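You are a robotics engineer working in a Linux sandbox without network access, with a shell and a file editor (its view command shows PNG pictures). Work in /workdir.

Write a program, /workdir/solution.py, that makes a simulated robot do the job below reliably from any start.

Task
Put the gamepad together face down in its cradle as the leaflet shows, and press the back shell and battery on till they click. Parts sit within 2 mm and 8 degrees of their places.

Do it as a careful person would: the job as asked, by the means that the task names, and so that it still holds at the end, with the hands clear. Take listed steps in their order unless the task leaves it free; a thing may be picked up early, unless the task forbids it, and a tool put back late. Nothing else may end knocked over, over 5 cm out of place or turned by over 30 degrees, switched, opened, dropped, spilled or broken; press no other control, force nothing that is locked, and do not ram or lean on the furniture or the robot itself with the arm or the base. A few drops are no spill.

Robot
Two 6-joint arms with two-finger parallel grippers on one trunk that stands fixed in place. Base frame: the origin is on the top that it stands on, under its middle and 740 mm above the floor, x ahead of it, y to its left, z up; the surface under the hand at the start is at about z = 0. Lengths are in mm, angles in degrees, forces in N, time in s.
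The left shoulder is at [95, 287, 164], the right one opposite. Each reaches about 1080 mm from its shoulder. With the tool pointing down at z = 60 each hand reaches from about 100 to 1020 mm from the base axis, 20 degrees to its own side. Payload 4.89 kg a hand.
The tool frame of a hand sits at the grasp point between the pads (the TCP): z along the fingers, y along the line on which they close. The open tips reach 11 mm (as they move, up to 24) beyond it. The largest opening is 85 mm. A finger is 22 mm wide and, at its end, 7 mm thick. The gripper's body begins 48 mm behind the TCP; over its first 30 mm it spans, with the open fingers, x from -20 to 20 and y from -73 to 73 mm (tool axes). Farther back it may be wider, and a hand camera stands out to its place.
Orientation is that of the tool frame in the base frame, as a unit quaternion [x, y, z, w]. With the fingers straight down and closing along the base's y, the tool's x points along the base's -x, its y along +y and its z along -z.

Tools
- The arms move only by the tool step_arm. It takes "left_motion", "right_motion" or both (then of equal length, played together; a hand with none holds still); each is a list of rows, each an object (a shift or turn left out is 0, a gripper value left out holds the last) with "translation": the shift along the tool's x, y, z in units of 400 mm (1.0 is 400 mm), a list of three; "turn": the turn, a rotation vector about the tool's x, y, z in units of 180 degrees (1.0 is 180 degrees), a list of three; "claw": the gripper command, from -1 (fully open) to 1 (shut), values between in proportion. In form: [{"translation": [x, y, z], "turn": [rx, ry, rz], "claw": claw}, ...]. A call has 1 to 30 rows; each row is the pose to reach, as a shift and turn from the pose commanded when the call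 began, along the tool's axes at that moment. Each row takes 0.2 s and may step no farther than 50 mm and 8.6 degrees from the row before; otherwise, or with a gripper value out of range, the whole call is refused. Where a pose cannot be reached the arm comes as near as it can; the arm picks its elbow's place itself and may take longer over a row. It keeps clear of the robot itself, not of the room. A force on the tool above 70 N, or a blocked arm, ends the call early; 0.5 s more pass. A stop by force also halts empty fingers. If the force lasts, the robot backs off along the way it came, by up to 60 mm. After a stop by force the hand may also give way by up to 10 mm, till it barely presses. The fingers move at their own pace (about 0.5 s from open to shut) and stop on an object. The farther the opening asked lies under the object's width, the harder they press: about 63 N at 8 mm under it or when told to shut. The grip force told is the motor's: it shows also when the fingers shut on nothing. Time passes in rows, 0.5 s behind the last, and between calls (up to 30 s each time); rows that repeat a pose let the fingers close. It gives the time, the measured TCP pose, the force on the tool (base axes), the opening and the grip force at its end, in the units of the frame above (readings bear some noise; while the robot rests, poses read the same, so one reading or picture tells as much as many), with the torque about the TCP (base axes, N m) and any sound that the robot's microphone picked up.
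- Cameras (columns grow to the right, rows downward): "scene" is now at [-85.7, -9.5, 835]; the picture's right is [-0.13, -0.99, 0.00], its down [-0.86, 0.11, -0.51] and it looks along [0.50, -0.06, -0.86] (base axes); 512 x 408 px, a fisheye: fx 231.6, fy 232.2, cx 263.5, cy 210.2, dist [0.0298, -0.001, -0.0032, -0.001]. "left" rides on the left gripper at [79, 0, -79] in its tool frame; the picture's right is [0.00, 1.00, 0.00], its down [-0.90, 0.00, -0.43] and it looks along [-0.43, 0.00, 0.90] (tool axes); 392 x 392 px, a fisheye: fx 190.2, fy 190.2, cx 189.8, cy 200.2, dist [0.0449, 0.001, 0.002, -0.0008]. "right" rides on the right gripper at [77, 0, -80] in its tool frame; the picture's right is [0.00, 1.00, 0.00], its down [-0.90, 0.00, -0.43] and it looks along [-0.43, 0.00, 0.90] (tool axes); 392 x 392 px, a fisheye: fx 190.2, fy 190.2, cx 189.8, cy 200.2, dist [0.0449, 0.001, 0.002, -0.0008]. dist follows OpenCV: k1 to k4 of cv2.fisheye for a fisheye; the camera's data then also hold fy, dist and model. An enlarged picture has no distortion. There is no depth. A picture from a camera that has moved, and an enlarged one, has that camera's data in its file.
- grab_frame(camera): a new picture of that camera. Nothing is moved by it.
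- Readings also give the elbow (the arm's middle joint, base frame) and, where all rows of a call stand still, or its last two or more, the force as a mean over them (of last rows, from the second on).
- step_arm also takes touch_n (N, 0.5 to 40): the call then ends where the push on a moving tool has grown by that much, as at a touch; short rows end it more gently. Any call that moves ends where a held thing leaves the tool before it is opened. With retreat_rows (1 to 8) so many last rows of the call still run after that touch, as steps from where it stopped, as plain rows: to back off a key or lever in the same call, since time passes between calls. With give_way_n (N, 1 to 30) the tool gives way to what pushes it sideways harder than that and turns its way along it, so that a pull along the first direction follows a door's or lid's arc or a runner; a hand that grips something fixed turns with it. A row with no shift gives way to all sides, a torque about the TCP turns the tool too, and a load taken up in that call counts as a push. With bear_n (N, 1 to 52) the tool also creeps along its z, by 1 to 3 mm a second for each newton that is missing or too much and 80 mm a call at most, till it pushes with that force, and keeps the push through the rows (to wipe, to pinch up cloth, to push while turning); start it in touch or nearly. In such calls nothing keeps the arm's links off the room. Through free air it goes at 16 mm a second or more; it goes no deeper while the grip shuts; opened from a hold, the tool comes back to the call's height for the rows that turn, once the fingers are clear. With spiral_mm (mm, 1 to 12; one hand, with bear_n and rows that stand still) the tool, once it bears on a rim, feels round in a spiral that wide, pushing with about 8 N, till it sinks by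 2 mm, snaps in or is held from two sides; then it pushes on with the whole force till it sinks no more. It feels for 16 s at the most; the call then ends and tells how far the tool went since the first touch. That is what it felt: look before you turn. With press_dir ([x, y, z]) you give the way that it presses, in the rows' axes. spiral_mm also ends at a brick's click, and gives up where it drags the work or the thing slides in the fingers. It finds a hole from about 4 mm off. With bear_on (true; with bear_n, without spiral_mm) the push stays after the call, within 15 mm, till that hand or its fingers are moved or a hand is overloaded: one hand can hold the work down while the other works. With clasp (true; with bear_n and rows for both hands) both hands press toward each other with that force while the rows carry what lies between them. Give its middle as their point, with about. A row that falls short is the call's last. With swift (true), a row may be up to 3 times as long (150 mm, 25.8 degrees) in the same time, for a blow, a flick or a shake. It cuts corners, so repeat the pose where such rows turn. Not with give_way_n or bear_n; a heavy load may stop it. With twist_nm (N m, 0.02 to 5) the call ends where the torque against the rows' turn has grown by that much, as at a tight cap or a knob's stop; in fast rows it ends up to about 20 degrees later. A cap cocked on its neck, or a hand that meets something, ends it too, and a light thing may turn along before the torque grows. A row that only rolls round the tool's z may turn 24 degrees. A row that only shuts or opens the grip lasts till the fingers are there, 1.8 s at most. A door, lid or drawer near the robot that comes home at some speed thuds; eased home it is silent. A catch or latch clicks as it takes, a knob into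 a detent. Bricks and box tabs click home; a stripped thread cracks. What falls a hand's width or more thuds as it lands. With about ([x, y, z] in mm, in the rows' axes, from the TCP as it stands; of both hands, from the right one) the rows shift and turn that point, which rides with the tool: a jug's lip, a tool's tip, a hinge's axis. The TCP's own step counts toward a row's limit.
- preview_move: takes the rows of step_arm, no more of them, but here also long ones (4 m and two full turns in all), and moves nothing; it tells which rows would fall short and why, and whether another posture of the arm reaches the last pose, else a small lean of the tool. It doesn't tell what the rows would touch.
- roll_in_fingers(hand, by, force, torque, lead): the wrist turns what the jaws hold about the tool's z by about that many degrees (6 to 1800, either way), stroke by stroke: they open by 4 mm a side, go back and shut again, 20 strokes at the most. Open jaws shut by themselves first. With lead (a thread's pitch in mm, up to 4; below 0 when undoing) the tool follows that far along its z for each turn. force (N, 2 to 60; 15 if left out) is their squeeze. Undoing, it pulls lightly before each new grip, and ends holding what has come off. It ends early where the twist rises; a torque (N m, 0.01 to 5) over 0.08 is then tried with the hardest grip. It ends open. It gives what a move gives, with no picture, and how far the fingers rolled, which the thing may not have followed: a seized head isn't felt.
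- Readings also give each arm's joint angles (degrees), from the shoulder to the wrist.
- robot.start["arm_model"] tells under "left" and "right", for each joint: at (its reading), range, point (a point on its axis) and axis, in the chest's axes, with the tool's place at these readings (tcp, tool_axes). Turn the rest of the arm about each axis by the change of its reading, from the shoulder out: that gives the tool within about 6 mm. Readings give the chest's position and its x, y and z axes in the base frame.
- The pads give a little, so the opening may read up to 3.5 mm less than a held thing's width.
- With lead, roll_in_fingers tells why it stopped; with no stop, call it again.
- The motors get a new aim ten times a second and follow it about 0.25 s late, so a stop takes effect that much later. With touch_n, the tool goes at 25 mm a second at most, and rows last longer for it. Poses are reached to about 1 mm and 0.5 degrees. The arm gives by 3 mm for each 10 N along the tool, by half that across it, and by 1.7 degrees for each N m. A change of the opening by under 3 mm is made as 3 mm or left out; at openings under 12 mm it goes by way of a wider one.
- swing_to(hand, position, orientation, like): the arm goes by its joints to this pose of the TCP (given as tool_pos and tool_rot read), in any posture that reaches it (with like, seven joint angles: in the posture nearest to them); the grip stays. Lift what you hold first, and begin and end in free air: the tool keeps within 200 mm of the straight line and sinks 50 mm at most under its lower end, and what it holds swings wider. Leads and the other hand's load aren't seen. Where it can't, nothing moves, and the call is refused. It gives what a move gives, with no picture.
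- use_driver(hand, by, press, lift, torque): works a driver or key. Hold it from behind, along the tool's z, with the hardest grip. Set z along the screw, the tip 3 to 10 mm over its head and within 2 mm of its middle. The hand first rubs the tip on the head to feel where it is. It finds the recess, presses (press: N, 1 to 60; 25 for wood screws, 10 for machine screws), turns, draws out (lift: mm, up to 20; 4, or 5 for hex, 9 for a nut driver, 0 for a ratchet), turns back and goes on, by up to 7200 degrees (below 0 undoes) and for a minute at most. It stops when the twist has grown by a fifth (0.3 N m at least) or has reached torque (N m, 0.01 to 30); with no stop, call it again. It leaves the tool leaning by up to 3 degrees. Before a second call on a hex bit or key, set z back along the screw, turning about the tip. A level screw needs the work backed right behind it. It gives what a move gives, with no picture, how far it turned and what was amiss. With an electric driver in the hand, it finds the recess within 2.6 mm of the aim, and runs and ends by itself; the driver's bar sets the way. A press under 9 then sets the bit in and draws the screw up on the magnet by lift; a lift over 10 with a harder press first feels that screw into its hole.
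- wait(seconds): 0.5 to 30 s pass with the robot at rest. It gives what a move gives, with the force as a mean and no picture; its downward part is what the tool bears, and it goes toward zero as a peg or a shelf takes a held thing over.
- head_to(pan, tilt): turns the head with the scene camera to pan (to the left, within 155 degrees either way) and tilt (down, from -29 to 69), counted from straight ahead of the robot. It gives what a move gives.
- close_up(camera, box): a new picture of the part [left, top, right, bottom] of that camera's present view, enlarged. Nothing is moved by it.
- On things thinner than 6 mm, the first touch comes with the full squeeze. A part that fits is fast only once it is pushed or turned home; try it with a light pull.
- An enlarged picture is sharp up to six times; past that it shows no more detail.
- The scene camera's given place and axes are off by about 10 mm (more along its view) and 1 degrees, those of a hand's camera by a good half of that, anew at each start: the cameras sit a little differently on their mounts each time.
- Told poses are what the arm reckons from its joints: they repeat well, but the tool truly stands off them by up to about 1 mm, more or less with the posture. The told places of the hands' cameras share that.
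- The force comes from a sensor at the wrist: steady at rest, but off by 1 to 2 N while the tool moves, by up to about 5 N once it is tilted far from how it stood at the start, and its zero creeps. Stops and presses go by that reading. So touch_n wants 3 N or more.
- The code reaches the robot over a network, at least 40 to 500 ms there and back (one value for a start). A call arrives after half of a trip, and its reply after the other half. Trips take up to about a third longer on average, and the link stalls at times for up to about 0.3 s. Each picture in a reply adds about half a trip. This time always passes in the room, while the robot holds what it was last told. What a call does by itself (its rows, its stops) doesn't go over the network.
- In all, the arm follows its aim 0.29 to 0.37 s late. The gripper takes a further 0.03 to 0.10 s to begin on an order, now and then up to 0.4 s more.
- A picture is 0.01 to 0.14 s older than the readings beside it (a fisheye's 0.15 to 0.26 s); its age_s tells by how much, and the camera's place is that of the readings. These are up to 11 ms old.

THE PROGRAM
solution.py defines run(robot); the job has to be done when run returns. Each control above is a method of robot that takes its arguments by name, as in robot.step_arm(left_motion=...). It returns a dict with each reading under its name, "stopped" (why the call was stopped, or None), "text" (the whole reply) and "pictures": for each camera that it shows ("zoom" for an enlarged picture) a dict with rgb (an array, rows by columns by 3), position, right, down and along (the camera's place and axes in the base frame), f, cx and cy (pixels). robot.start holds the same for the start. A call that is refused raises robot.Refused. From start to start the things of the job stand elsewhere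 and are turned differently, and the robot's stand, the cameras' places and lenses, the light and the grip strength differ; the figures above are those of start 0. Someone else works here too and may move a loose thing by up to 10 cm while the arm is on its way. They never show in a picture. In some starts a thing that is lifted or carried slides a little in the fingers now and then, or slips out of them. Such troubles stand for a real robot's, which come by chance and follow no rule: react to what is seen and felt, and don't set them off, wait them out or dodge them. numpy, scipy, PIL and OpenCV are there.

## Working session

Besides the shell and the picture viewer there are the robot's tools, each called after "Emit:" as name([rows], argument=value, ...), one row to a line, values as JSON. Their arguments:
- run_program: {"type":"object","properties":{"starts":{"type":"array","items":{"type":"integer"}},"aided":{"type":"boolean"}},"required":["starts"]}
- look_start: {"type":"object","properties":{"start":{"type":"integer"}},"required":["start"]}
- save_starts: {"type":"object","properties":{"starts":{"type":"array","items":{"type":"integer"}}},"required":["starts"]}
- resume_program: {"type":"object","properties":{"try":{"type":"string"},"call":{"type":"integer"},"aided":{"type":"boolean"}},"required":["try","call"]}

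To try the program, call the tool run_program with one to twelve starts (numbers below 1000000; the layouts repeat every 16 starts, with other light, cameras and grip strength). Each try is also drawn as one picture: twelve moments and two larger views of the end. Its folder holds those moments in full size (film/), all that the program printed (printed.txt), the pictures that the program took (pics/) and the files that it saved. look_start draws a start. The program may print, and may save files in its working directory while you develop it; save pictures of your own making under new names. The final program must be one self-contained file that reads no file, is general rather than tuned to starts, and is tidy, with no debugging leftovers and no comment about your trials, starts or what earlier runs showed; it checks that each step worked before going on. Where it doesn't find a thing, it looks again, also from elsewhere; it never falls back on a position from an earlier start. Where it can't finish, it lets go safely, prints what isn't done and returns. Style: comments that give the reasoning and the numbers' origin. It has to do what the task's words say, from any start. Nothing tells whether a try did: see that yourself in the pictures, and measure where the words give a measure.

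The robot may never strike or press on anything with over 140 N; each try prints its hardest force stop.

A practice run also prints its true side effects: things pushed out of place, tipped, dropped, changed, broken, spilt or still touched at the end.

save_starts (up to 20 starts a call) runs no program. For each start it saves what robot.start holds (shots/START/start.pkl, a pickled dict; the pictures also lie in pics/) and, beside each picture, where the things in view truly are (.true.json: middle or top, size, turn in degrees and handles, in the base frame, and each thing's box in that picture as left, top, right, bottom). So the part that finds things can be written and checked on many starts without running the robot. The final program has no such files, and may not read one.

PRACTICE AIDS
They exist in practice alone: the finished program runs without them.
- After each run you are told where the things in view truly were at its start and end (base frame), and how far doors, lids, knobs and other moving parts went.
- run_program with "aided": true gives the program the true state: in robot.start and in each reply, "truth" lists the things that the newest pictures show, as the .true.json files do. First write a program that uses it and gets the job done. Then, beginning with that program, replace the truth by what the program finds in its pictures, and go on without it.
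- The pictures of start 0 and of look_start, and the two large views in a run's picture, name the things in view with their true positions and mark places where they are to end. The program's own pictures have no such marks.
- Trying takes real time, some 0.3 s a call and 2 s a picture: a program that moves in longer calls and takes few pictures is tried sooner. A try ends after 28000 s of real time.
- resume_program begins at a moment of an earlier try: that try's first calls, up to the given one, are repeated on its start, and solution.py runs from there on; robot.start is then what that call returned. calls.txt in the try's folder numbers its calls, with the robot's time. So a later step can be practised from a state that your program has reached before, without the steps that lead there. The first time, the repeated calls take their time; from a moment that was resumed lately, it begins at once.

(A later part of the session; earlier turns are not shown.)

```bash
cd /workdir && cat src/d_arm.py src/e_bench.py
```

```text
# ---------------------------------------------------------------------------
# The arms
# ---------------------------------------------------------------------------

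DOWN = np.diag([-1.0, 1.0, -1.0])    # fingers down, closing along y, camera on the robot's side
ROW_MM, ROW_DEG = 40.0, 7.5          # under step_arm's limits of 50 mm and 8.6 degrees a row
HOVER_Z = 85.0                       # TCP height that keeps the finger tips over all that lies on the table
TRAVEL_Z = 110.0                     # TCP height that clears everything on the table but the leaflet
POLE_ROOM = 230.0                    # from this x on, the hand can turn without meeting the robot's pole
FOOT_ROOM = 250.0                    # nearer to the arm's foot, the raised hand gets caught beside its shoulder
TOUCH_N = 3.0                        # the least touch that the wrist's sensor tells from its own wander
CAMERA_AT = np.array([77.0, 0.0, -80.0])     # a hand camera's nominal place in tool axes,
CAMERA_LEAN = 25.5                           # and its lean toward the fingers


class Failed(Exception):
    """A step that could not be done."""


def tool_rotation(yaw, pitch=0.0):
    """Fingers down, turned by yaw; with pitch > 0 the camera's side is raised."""
    return rot(Z, yaw) @ rot(Y, pitch) @ DOWN


def yaw_and_lean(R):
    """Splits a tool rotation into a turn about the vertical and the lean that remains."""
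    lean = turn_onto(-Z, R[:, 2])
    yaw = heading((lean.T @ R @ DOWN)[:, 0])
    return yaw, rotvec(rot(Z, -yaw) @ R @ DOWN)


def straight(start, end, step=ROW_MM):
    """Poses on the straight way to end, at most one row apart."""
    turn = rotvec(end[:3, :3] @ start[:3, :3].T)
    shift = end[:3, 3] - start[:3, 3]
    count = int(np.ceil(max(np.linalg.norm(shift) / step, np.linalg.norm(turn) / ROW_DEG, 1)))
    return [pose(start[:3, 3] + shift * k / count, rot(turn * k / count) @ start[:3, :3])
            for k in range(1, count + 1)]


def through(*poses):
    """The rows from the first pose through the others."""
    return [T for a, b in zip(poses, poses[1:]) if not np.allclose(a, b, atol=1e-3) for T in straight(a, b)]


def clear_of_pole(T):
    """Whether the hand's corners keep off the robot's pole, which is 30 mm in radius over its foot."""
    corners = apply(T, [[0, 0, 0], [0, 60, -60], [0, -60, -60], [100, 0, -95], [-60, 0, -100], [0, 0, -160]])
    return np.linalg.norm(corners[:, :2], axis=1).min() > 45


class Chain:
    """An arm's kinematics, from the joint axes that the robot tells."""

    def __init__(self, model, chest):
        turning = [k for k, axis in enumerate(model['axis']) if np.any(axis)]
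        self.turning = turning
        self.zero = np.array(model['at'], float)[turning]
        self.limits = np.array(model['range'], float)[turning]
        self.points = apply(chest, model['point'])[turning]
        self.axes = unit(np.array(model['axis'])[turning] @ chest[:3, :3].T)
        axes = Rotation.from_matrix(np.array(model['tool_axes']).T).as_matrix()
        self.tool = chest @ pose(model['tcp'], axes)
        self.base = self.points[0] * [1, 1, 0]

    def forward(self, joints):
        """The tool's pose, and each joint's point and axis."""
        T, points, axes = np.eye(4), np.empty((6, 3)), np.empty((6, 3))
        for k in range(6):
            points[k], axes[k] = apply(T, self.points[k]), T[:3, :3] @ self.axes[k]
            R = cv2.Rodrigues(self.axes[k] * np.radians(joints[k] - self.zero[k]))[0]
            T = T @ pose(self.points[k] - R @ self.points[k], R)
        return T @ self.tool, points, axes

    def solve(self, target, joints):
        """The joints, near the given ones, that reach the target, with their points; else None."""
        for _ in range(12):
            T, points, axes = self.forward(joints)
            turn = cv2.Rodrigues(target[:3, :3] @ T[:3, :3].T)[0].ravel()
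            error = np.r_[target[:3, 3] - T[:3, 3], 200 * turn]
            if np.abs(error).max() < 1.0:
                inside = (joints > self.limits[:, 0] + 2) & (joints < self.limits[:, 1] - 2)
                return (joints, points) if inside.all() else None
            jacobian = np.vstack([np.cross(axes, T[:3, 3] - points).T, 200 * axes.T])
            step = np.degrees(np.linalg.solve(jacobian.T @ jacobian + np.eye(6), jacobian.T @ error))
            joints = joints + step * min(1.0, 25 / np.abs(step).max())
        return None


class Rig:
    """The robot with its latest readings, and what is known of the room."""

    def __init__(self, robot):
        self.robot = robot
        self.reading = robot.start
        self.wall_y = -540.0      # until the cradle is found: a wall may stand this near the right arm's foot
        self.left, self.right = Arm(self, 'left'), Arm(self, 'right')

    def call(self, tool, **arguments):
        reply = getattr(self.robot, tool)(**arguments)
        if 'left_tool_pos' in reply:
            self.reading = reply
        return reply


class Arm:
    def __init__(self, rig, side):
        self.rig, self.side = rig, side
        start = rig.robot.start
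        chest = pose(start['chest position'], np.array(start['chest axes'], float).T)
        self.chain = Chain(start['arm_model'][side], chest)
        self.lens = start['pictures'][side]
        self.mount = pose(CAMERA_AT, rot(Y, -CAMERA_LEAN) @ rot(Z, 90))
        self.told_offsets = []
        self.correction = np.eye(4)
        self.white = np.full(3, 200.0)
        self.aim = self.pose    # the commanded pose, from which a call's rows are counted
        self.came_by = []

    @property
    def force(self):
        return np.array(self.read('force'), float)

    def read(self, name):
        return self.rig.reading[self.side + '_' + name]

    @property
    def pose(self):
        return pose(self.read('tool_pos'), Rotation.from_quat(self.read('tool_rot')).as_matrix())

    @property
    def joints(self):
        return np.array(self.read('joint angles'), float)[self.chain.turning]

    @property
    def opening(self):
        return float(self.read('grip_width'))

    # Planning

    def trace(self, poses, joints=None):
        """The joints at the end of these poses; None if one is out of reach or too near the room."""
        joints = self.joints if joints is None else joints
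        for T in poses:
            solved = self.chain.solve(T, joints)
            if solved is None or not self.clear_of_room(T, solved[1]):
                return None
            joints = solved[0]
        return joints

    def can_stand(self, T):
        """Whether some posture like the present one reaches T, clear of the room."""
        yaw, lean = yaw_and_lean(T[:3, :3])
        here = self.pose
        swing = wrap(heading(T[:3, 3] - self.chain.base) - heading(here[:3, 3] - self.chain.base))
        guess = self.joints + np.r_[swing, 0, 0, 0, 0, swing - yaw + yaw_and_lean(here[:3, :3])[0]]
        guess[5] = wrap(guess[5])
        return self.trace([T], guess) is not None

    def clear_of_room(self, T, points):
        # The joints' housings are 60 mm in radius; 25 mm more are kept free.
        links = np.vstack([points[2:], points[2] + points[1] - points[0]])
        hand = apply(T, [[0, 0, 0], [0, 60, -60], [0, -60, -60], CAMERA_AT, [0, 0, -160]])
        if points[2:, 2].min() < 100 or links[:, 1].min() < self.rig.wall_y + 85 or hand[:, 1].min() < self.rig.wall_y + 50:
            return False
        # The leaflet leans back from x = 480 on the table to x = 650 at its top, 265 mm up.
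        for spots, radius in ((hand, 25), (points[3:], 70)):
            if ((spots[:, 2] < 265 + radius) & (spots[:, 0] > 480 + 0.64 * spots[:, 2] - radius)).any():
                return False
        return True

    def sweep(self, start, end, whole_turns):
        """Poses on an arc round the arm's foot, so that the hand never cuts close to it."""
        a, b = start[:3, 3] - self.chain.base, end[:3, 3] - self.chain.base
        (yaw_a, lean_a), (yaw_b, lean_b) = yaw_and_lean(start[:3, :3]), yaw_and_lean(end[:3, :3])
        first = np.r_[np.hypot(*a[:2]), heading(a), a[2], yaw_a, lean_a]
        change = np.r_[np.hypot(*b[:2]), heading(b), b[2], yaw_b, lean_b] - first
        change[3] = wrap(change[3]) + 360 * whole_turns
        way = np.linalg.norm([change[0], np.radians(change[1]) * (first[0] + max(change[0], 0)), change[2]])
        count = int(np.ceil(max(way / ROW_MM, np.linalg.norm(change[3:]) / ROW_DEG, 1)))
        steps = first + np.arange(1, count + 1)[:, None] / count * change
        return [pose(self.chain.base + rot(Z, s[1]) @ [s[0], 0, s[2]], rot(Z, s[3]) @ rot(s[4:]) @ DOWN)
                for s in steps]

    def routes(self, start, end, height):
        """Ways from start to end: up, over and down, with the hand turning either way round.

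        Beside the robot's pole the hand has no room to turn, so there it may first go straight out ahead.
        """
        detours = (False, True) if min(start[0, 3], end[0, 3]) < POLE_ROOM else (False,)
        for lift in (0, 70, 160):
            over_start, over_end = (shifted(T, Z * max(0, height + lift - T[2, 3])) for T in (start, end))
            for detour in detours:
                out, back = (shifted(T, X * detour * max(0, POLE_ROOM - T[0, 3])) for T in (over_start, over_end))
                for whole_turns in (0, 1, -1):
                    yield (through(start, over_start, out) + self.sweep(out, back, whole_turns)
                           + through(back, over_end, end))

    def plan(self, end, then=(), opening=None, height=TRAVEL_Z):
        """A way to end that the arm can go, and from which it can go on through the poses of then."""
        onward = through(end, *then)
        # Where the arm would meet the robot's body, it may first go back the way that it came.
        back = [shifted(T, Z * max(0, height - T[2, 3])) for T in [self.pose] + self.came_by[::-1]]
        for lead in ([self.pose], [self.pose] + back):
            routes = (through(*lead) + route for route in self.routes(lead[-1], end, height))
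            routes = (route for route in routes if all(map(clear_of_pole, route)) and self.trace(route + onward) is not None)
            route = None
            for route in itertools.islice(routes, 3 if len(lead) == 1 else 1):
                if self.self_clear(route + onward, opening):
                    return route
            if route is None:
                break
        return None

    def self_clear(self, poses, opening=None):
        """Asks the robot whether it would meet itself or its stand on the way."""
        stride = int(np.ceil(len(poses) / 30))
        reply = self.rig.call('preview_move', **{self.side + '_motion': self.rows(poses[::-stride][::-1], opening)})
        return 'fall short' not in reply['text']

    # Moving

    def rows(self, poses, opening=None):
        back, turn, rows = inv(self.aim), np.zeros(3), []
        for T in poses:
            # Past half a turn, the rotation vector has to go on growing rather than flip.
            short = rotvec((back @ T)[:3, :3])
            turn = min(short, short - 360 * unit(short), key=lambda v: np.linalg.norm(v - turn))
            rows.append({'translation': ((back @ T)[:3, 3] / 400).tolist(), 'turn': (turn / 180).tolist()})
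        if opening is not None:
            for row in rows:
                row['claw'] = float(np.clip(1 - opening / 42.5, -1, 1))
        return rows

    def play(self, poses, opening=None, **options):
        """Goes through the poses; gives the reason if the robot stopped early."""
        while poses:
            # A call holds 30 rows, and a row's turn is counted from the call's start.
            count = 20 if len(poses) > 24 else len(poses)
            stopped = self.rig.call('step_arm', **{self.side + '_motion': self.rows(poses[:count], opening)}, **options)['stopped']
            reached, aim = self.pose, poses[count - 1]
            if stopped and 'as was asked' not in stopped: note('STOP', stopped[:150], shown(reached))
            if stopped and "row's line" in stopped:
                aim = min(np.linspace(self.aim, aim, 200), key=lambda T: distance(T, reached))
            # After a press, a stop by force or a row that fell short, the command is where the tool stands.
            kept = 'bear_n' not in options and distance(aim, reached) < 2.5 and turn_between(aim, reached) < 1.5
            self.aim = aim if kept else reached
            if stopped:
                return stopped
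            poses = poses[count:]
        return None

    def anchor(self):
        """Makes the commanded pose the measured one, so that the next short moves end as near their aims as can be."""
        self.aim = self.pose
        self.rig.call('swing_to', hand=self.side, position=self.read('tool_pos'), orientation=self.read('tool_rot'),
                      like=self.read('joint angles'))

    def follow(self, poses, opening=None):
        """Goes through the poses in free air, and comes to rest so that a picture is of that place."""
        stopped = self.play(poses + poses[-1:] * 2, opening)
        if stopped:
            raise Failed(stopped)
        if np.linalg.norm(self.pose[:3, 3] - poses[-1][:3, 3]) > 8:
            raise Failed('the %s arm fell short of its aim' % self.side)

    def go(self, route, opening=None):
        self.came_by = route[-25:]
        self.follow(route, opening)

    def move(self, end, opening=None, step=ROW_MM):
        self.follow(straight(self.aim, end, step), opening)

    def travel(self, end, opening=None, height=TRAVEL_Z):
        route = self.plan(end, opening=opening, height=height)
        if route is None:
            raise Failed('no way for the %s arm' % self.side)
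        self.go(route, opening)

    def touch_down(self, point, yaws, leeway):
        """Sets the shut finger tips on something whose top is within leeway of the point, in the first yaw that serves."""
        for yaw in yaws:
            over, under = (pose(point + Z * (tip_depth(0) + rise), tool_rotation(yaw)) for rise in (leeway + 2, -leeway))
            route = self.can_stand(over) and self.plan(over, [under], 0, HOVER_Z)
            if route:
                self.go(route, 0)
                if not self.play(straight(over, under, 0.8) + [under], touch_n=TOUCH_N):
                    raise Failed('the fingers found nothing to touch')
                return
        raise Failed('no way for the %s arm' % self.side)

    def feel_height(self, point, yaws, leeway):
        self.touch_down(point, yaws, leeway)
        height = self.pose[2, 3] - tip_depth(0)
        self.move(shifted(self.aim, 40 * Z), 40)
        return height

    # The hand's camera

    def told_camera(self, data):
        axes = Rotation.from_matrix(np.stack([data['right'], data['down'], data['along']], 1)).as_matrix()
        return pose(data['position'], axes)

    def picture(self, data):
        """The picture with its camera's true pose.

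        The told camera pose is finer than the told tool pose, but stands off it by a fixed shift.
< truncated lines 310-397 >
...in (0, 180)]
            return search_pose([picture], CRADLE, guesses, grid_of(20, 2, (-16, -8, 0, 8, 16)), 3.0)[0].T
    raise Failed('the cradle is not to be seen')


def calibrate(arm, T):
    """Learns the hand camera's true place from views of the cradle, whose pose it gives."""
    middle = apply(T, CRADLE.middle)
    pictures, correction = [], np.eye(4)
    for yaw, azimuth, tilt in ((0, 180, 25), (0, 0, 15), (-60, 60, 25), (60, 270, 30), (120, 250, 20), (180, 0, 30), (180, 120, 15)):
        if not arm.look_from(middle, middle + 215 * bearing(azimuth, tilt), [yaw]):
            continue
        picture = arm.zoom(apply(T, CRADLE.corners), 10)
        # Seen from each place by itself, the cradle gives the camera's place there.
        picture.camera = picture.told @ correction
        seen = search_pose([picture], CRADLE, [T], grid_of(14, 1.5, (-12, -6, 0, 6, 12)), 2.0)[0]
        seen = fit_pose([picture], CRADLE, seen.T)
        if seen.support > 0.22:
            pictures.append((picture, inv(seen.T) @ picture.camera))
            correction, T = reconcile(pictures, T)
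    if len(pictures) < 4:
        raise Failed('the %s camera could not be calibrated' % arm.side)
    # Pictures hardly tell how far the camera sits behind the finger tips; a touch on the cradle's floor does.
    floor = apply(T, [10, 0, CRADLE_FLOOR])
    yaw = yaw_and_lean(arm.pose[:3, :3])[0]
    correction, T = reconcile(pictures, T, arm.feel_height(floor, yaw + np.array([0, -40, 40, -80, 80]), 7) - CRADLE_FLOOR)
    arm.correction, T = fit_camera([picture for picture, _ in pictures], CRADLE, T, correction)
    return T


def reconcile(pictures, T, felt=None):
    """The camera's correction and the cradle's pose that best agree with where each view put the camera."""
    def misses(x):
        correction, place = pose(x[:3], rot(x[3:6])), flat(*x[6:])
        offs = [apply(picture.told @ correction @ inv(seen), CRADLE.corners[:8]) - apply(place, CRADLE.corners[:8])
                for picture, seen in pictures]
        # The mounts are told to be some 6 mm and 0.6 degrees off.
        return np.r_[np.ravel(offs), x[:3] / 6, x[3:6] / 0.6, (x[8] - BOARD_TOP) / 3 if felt is None else (x[8] - felt) / 0.01]

    x = least_squares(misses, np.r_[np.zeros(6), T[:3, 3], heading(T[:3, 0])]).x
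    return pose(x[:3], rot(x[3:6])), flat(*x[6:])


def table_white(pictures):
    """The colour that the camera gives to the pale table and shells: the brighter of the greyish pixels."""
    pixels = np.vstack([picture.rgb.reshape(-1, 3) for picture in pictures]).astype(float)
    pixels = pixels[(pixels.max(1) < 250) & (pixels.min(1) > 0.6 * pixels.max(1))]
    return np.median(pixels[pixels.sum(1) >= np.percentile(pixels.sum(1), 60)], 0)


class Terrain:
    """The heights of the things round a place."""

    CELL, HALF = 0.5, 180.0

    def __init__(self, centre, things):
        self.low = np.asarray(centre[:2]) - self.HALF
        self.height = np.zeros((int(2 * self.HALF / self.CELL),) * 2, np.float32)
        slices = []
        for solid, T in things:
            for outline, z0, z1, holes in solid.prisms:
                for z in [z1] if tilt_of(T) < 3 else np.linspace(z0, z1, int(z1 - z0) + 2):
                    slices.append([apply(T, np.c_[contour, np.full(len(contour), z)]) for contour in [outline, *holes]])
        for contours in sorted(slices, key=lambda contours: contours[0][:, 2].max()):
            cells = [np.round((c[:, 1::-1] - self.low[::-1]) / self.CELL * 8).astype(np.int32) for c in contours]
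            cv2.fillPoly(self.height, cells, float(contours[0][:, 2].max()), shift=3)

    def cells(self, points):
        cells = np.clip((points[..., :2] - self.low) / self.CELL + 0.5, 0, len(self.height) - 1).astype(np.int32)
        return cells[..., 0], cells[..., 1]

    def at(self, points):
        return self.height[self.cells(points)]

    def raised(self, points):
        """A copy in which the ground reaches up to these points."""
        other = copy.copy(self)
        other.height = self.height.copy()
        np.maximum.at(other.height, self.cells(points), points[:, 2])
        return other

    def widened(self, margin, higher=0.0):
        other = copy.copy(self)
        size = 2 * int(round(margin / self.CELL)) + 1
        other.height = cv2.dilate(self.height, cv2.getStructuringElement(cv2.MORPH_ELLIPSE, (size, size))) + higher
        return other

    def gaps(self, poses, points):
        """For each pose, how far these points of the posed thing stay over the ground."""
        world = points @ np.swapaxes(poses[:, :3, :3], 1, 2) + poses[:, None, :3, 3]
        return (world[..., 2] - self.at(world)).min(1)


class Sighting:
    """A part's pose, and points in the things that stand round it."""

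    def __init__(self, T, clutter):
        self.T, self.clutter = T, clutter


class Bench:
    """What stands where, and the search for the parts."""

    # The middles of the survey's views from the kit board's middle, and the sides from which they
    # are first taken: the board's edges then hide nothing that lies against them.
    SURVEY = ((25, -220, 90), (25, 10, 180), (25, 240, 90), (-225, 240, 270), (-225, 10, 90), (-225, -220, 90))
    POLE = Solid([(circle(0, 0, 46), 0, 60), (circle(0, 0, 32), 60, 500)], 20.0, 5.0)
    FOOT = Solid([(circle(0, 0, 90), 0, 25), (circle(0, 0, 68), 25, 240)], 20.0, 5.0)
    TUB = Solid([(rectangle(-122, 62, 351, 540), 0, 50)], 20.0, 5.0)    # the rag tub beside the kit board

    def __init__(self, rig):
        self.arm = rig.right
        rough = find_cradle(rig)
        rig.wall_y = rough[1, 3] - 630    # the side wall stands 330 mm from the kit board's end
        self.cradle = calibrate(self.arm, rough)
        self.board = self.cradle @ flat(65, 0, -BOARD_TOP)
        self.posts = [(self.POLE, np.eye(4)), (self.TUB, self.board)]
        self.posts += [(self.FOOT, pose(arm.chain.base)) for arm in (rig.left, rig.right)]
        self.shell = self.cradle @ flat(0, 0, 13)    # the face shell's pose, on the cradle's ledge
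        self.fitted = []                             # solids in the gamepad so far, in the face shell's frame
        self.surveys, self.views, self.vacated, self.leads = 0, [], [], {}

    def gamepad(self):
        return [(solid, self.shell @ T) for solid, T in self.fitted]

    def things(self):
        return [(BOARD, self.board), (CRADLE, self.cradle)] + self.posts + self.gamepad()

    def near(self, point, reach=60.0):
        """The known things that may hide something at this point."""
        return [(solid, T) for solid, T in self.things()
                if np.linalg.norm(apply(T, solid.middle) - point) < solid.radius + reach]

    def in_sight(self, eye, target):
        ring = target + np.c_[circle(0, 0, 10)[::6], np.zeros(6)]
        return not any(solid.hides(apply(inv(T), ring), apply(inv(T), eye)).any() for solid, T in self.posts)

    def survey(self):
        """Looks over the whole work place, each time from other sides."""
        shots = []
        for x, y, side in self.SURVEY:
            centre = apply(self.board, [x, y, 5])
            sides = [side + 120 * self.surveys + turn for turn in (0, 180, 90, 270)]
            if any(self.arm.look_from(centre, centre + 340 * bearing(side, 22)) for side in sides):
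                shots.append((self.arm.zoom(centre + np.c_[rectangle(-130, 130, -130, 130), np.zeros(4)]), centre))
        if not self.surveys:
            self.arm.white[:] = table_white([picture for picture, _ in shots[:3]])
        self.views = [Overhead(picture, centre, 150, self.board) for picture, centre in shots]
        self.surveys += 1
        self.vacated, self.leads = [], {}
        keep('survey', self)

    def likely_spots(self, kind):
        """Where the survey shows something like this part, the most like it first."""
        # At first the cradle is passed over; later a part may have fallen into it.
        known = self.posts + self.vacated + ([(CRADLE, self.cradle)] + self.gamepad() if self.surveys < 2 else self.gamepad()[1:])
        blur, fits = (2.0 if kind.small else 3.5), []
        for view in self.views:
            for spot in view.spots(kind, known):
                x, y, _ = apply(inv(self.board), [*spot, 0])
                if x < 170 and abs(y) < 365:
                    level = BOARD_TOP * (abs(x) < 130 and abs(y) < 300) + 0.7 * kind.stand
                    guesses = [lying_at(kind.solid, R, spot, level) for roll in kind.rolls for R in kind.attitudes(roll)]
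                    shifts = grid_of(14 if kind.small else 35, blur)
                    rough = search_pose([view.source], kind.solid, guesses, shifts, blur, colours=kind.colours)[0]
                    fit = fit_pose([view.source], kind.solid, rough.T, LYING, (3.0, 2.0, 1.0, 0.6))
                    fits.append(judged([view.source], kind, fit))
        fits.sort(key=lambda fit: -fit.score)
        return spread([apply(fit.T, kind.solid.middle) for fit in fits], 14)

    def find(self, kind, last_seen=None):
        """Finds a loose part of this kind: where it was last seen, else by the survey, else by new ones."""
        sighting = self.examine(kind, last_seen) if last_seen is not None else None
        for tries in (3, 5, 8, 8):
            if sighting:
                break
            if tries > 3 or not self.views or last_seen is not None:
                self.survey()
            if kind not in self.leads:
                self.leads[kind] = self.likely_spots(kind)
            leads = self.leads[kind]
            while leads and tries and not sighting:
                spot = leads.pop(0)
                if all(np.linalg.norm((apply(T, solid.middle) - spot)[:2]) > 10 for solid, T in self.vacated):
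                    sighting, tries = self.examine(kind, spot), tries - 1
        if not sighting:
            raise Failed('the %s is not to be found' % kind.name)
        self.vacated.append((kind.solid, sighting.T))
        return sighting

    def look_round(self, spot, distance, margin):
        """Pictures of the spot from three sides."""
        inward = heading(apply(self.board, [-20, -50, 0]) - spot)
        pictures = []
        for side in (-80, 0, 80, 180, 130, -130, 40, -40):
            eyes = [spot + distance * bearing(inward + side, tilt) for tilt in (32, 15)]
            if any(self.in_sight(eye, spot) and self.arm.look_from(spot, eye) for eye in eyes):
                pictures.append(self.arm.zoom(spot, margin))
                if len(pictures) == 3:
                    break
        return pictures

    def examine(self, kind, spot):
        """Looks closely whether a loose part of this kind lies at the spot."""
        radius = kind.solid.radius
        pictures = self.look_round(spot, 195 if kind.small else 260, radius + 28)
        if len(pictures) < 2:
            return None
        heights = Terrain(spot, self.things()).at(spot + grid_of(radius + 12, 2)).round()
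        levels, counts = np.unique(heights[heights < 48], return_counts=True)
        levels = list(levels[counts > 0.04 * len(heights)][:4]) or [0.0]
        uneven = len(levels) > 1
        levels += [BOARD_TOP + kind.stand] * (kind.stand > 0)
        others = self.near(spot)
        fit = recognise(pictures, kind, spot, 14, levels, others)
        if fit.share < 0.55 and (uneven or fit.inside > 0.4):
            fit = max(fit, recognise(pictures, kind, spot, 14, levels, others, leaning=True), key=lambda fit: fit.score)
        note('examine', kind.name, spot.round(), '->', shown(fit.T), 'support %.2f inside %.2f score %.2f' % (fit.support, fit.inside, fit.score))
        keep('examine', self, pictures, kind, spot, fit.T)
        if not self.convincing(pictures, kind, fit, others):
            return None
        T = kind.upright(fit.T)
        if kind is PAD and not shows_pills(pictures, T):
            T = T @ pose((0, 0, 2.9), rot(X, 180))
        return Sighting(T, self.clutter(pictures, kind, T))

    def convincing(self, pictures, kind, fit, others):
        """Whether the fit shows a loose part of this kind, and not one that is much like it."""
        middle = apply(fit.T, kind.solid.middle)
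        # The arm's error differs from view to view, so each picture may shift the part a little.
        share = np.mean([refit([picture], kind.solid, fit.T, doubt(0.3, 0.3), others).share for picture in pictures])
        core = apply(fit.T, (kind.solid.middle + kind.solid.points) / 2)
        sunk = np.any([core[:, 2] < -2] + [solid.contains(apply(inv(T), core)) for solid, T in others], 0).mean()
        note('  share %.2f sunk %.2f' % (share, sunk))
        if share < 0.42 or fit.inside < 0.4 or sunk > 0.5:
            return False
        if any(solid is kind.solid and np.linalg.norm(apply(T, solid.middle) - middle) < 5 for solid, T in self.gamepad()):
            return False
        if kind.solid is BUTTON and any(colour_match(pictures, other, fit.T)[0] > fit.inside for other in BUTTONS.values()):
            return False
        rivals = {MOTOR: [BUTTONS['white']], BUTTONS['white']: [MOTOR], STRIP: [MOTOR]}.get(kind, [])
        level = apply(fit.T, kind.solid.corners)[:, 2].min()
        return all(recognise(pictures, rival, middle, 8, [level], others).support < fit.support for rival in rivals)

    def clutter(self, pictures, kind, T):
        """Points round a part at which every picture shows something other than the ground or the part."""
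        middle = apply(T, kind.solid.middle)
        reach = int(kind.solid.radius + 35)
        ground = BOARD_TOP * (np.abs(apply(inv(self.board), middle)[:2]) < [130, 300]).all()
        points = middle * [1, 1, 0] + grid_of(reach, 1, ground + np.array([4, 9, 14, 19]))
        filled, empty = np.zeros(len(points), int), np.zeros(len(points), bool)
        for picture in pictures:
            view = Overhead(picture, middle, reach + 15, self.board)
            cells = view.cells(points)
            telling, foreign = view.without(view.shown, [(kind.solid, T)])[cells], view.foreign[cells]
            filled += telling & foreign
            empty |= telling & ~foreign
        return points[(filled >= 2) & ~empty] + 2 * Z

    def free_spots(self, origin):
        """Places on the kit board with room to set a part down, those near the origin first."""
        spots = apply(self.board, [[x, y, BOARD_TOP] for x in range(-90, 91, 15) for y in range(-90, 256, 15)])
        room = np.full(len(spots), np.inf)
        for view in self.views:
            taken = view.without(view.odd, self.vacated)
            away = cv2.distanceTransform((~taken).astype(np.uint8), cv2.DIST_L2, 3)[view.cells(spots)]
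            room = np.where(view.inside(view.project(spots)), np.minimum(room, away), room)
        merit = np.minimum(np.nan_to_num(room, posinf=0), 50) - 0.03 * np.linalg.norm(spots - origin, axis=1)
        return spread(spots[np.argsort(-merit)], 35)[:4]
```

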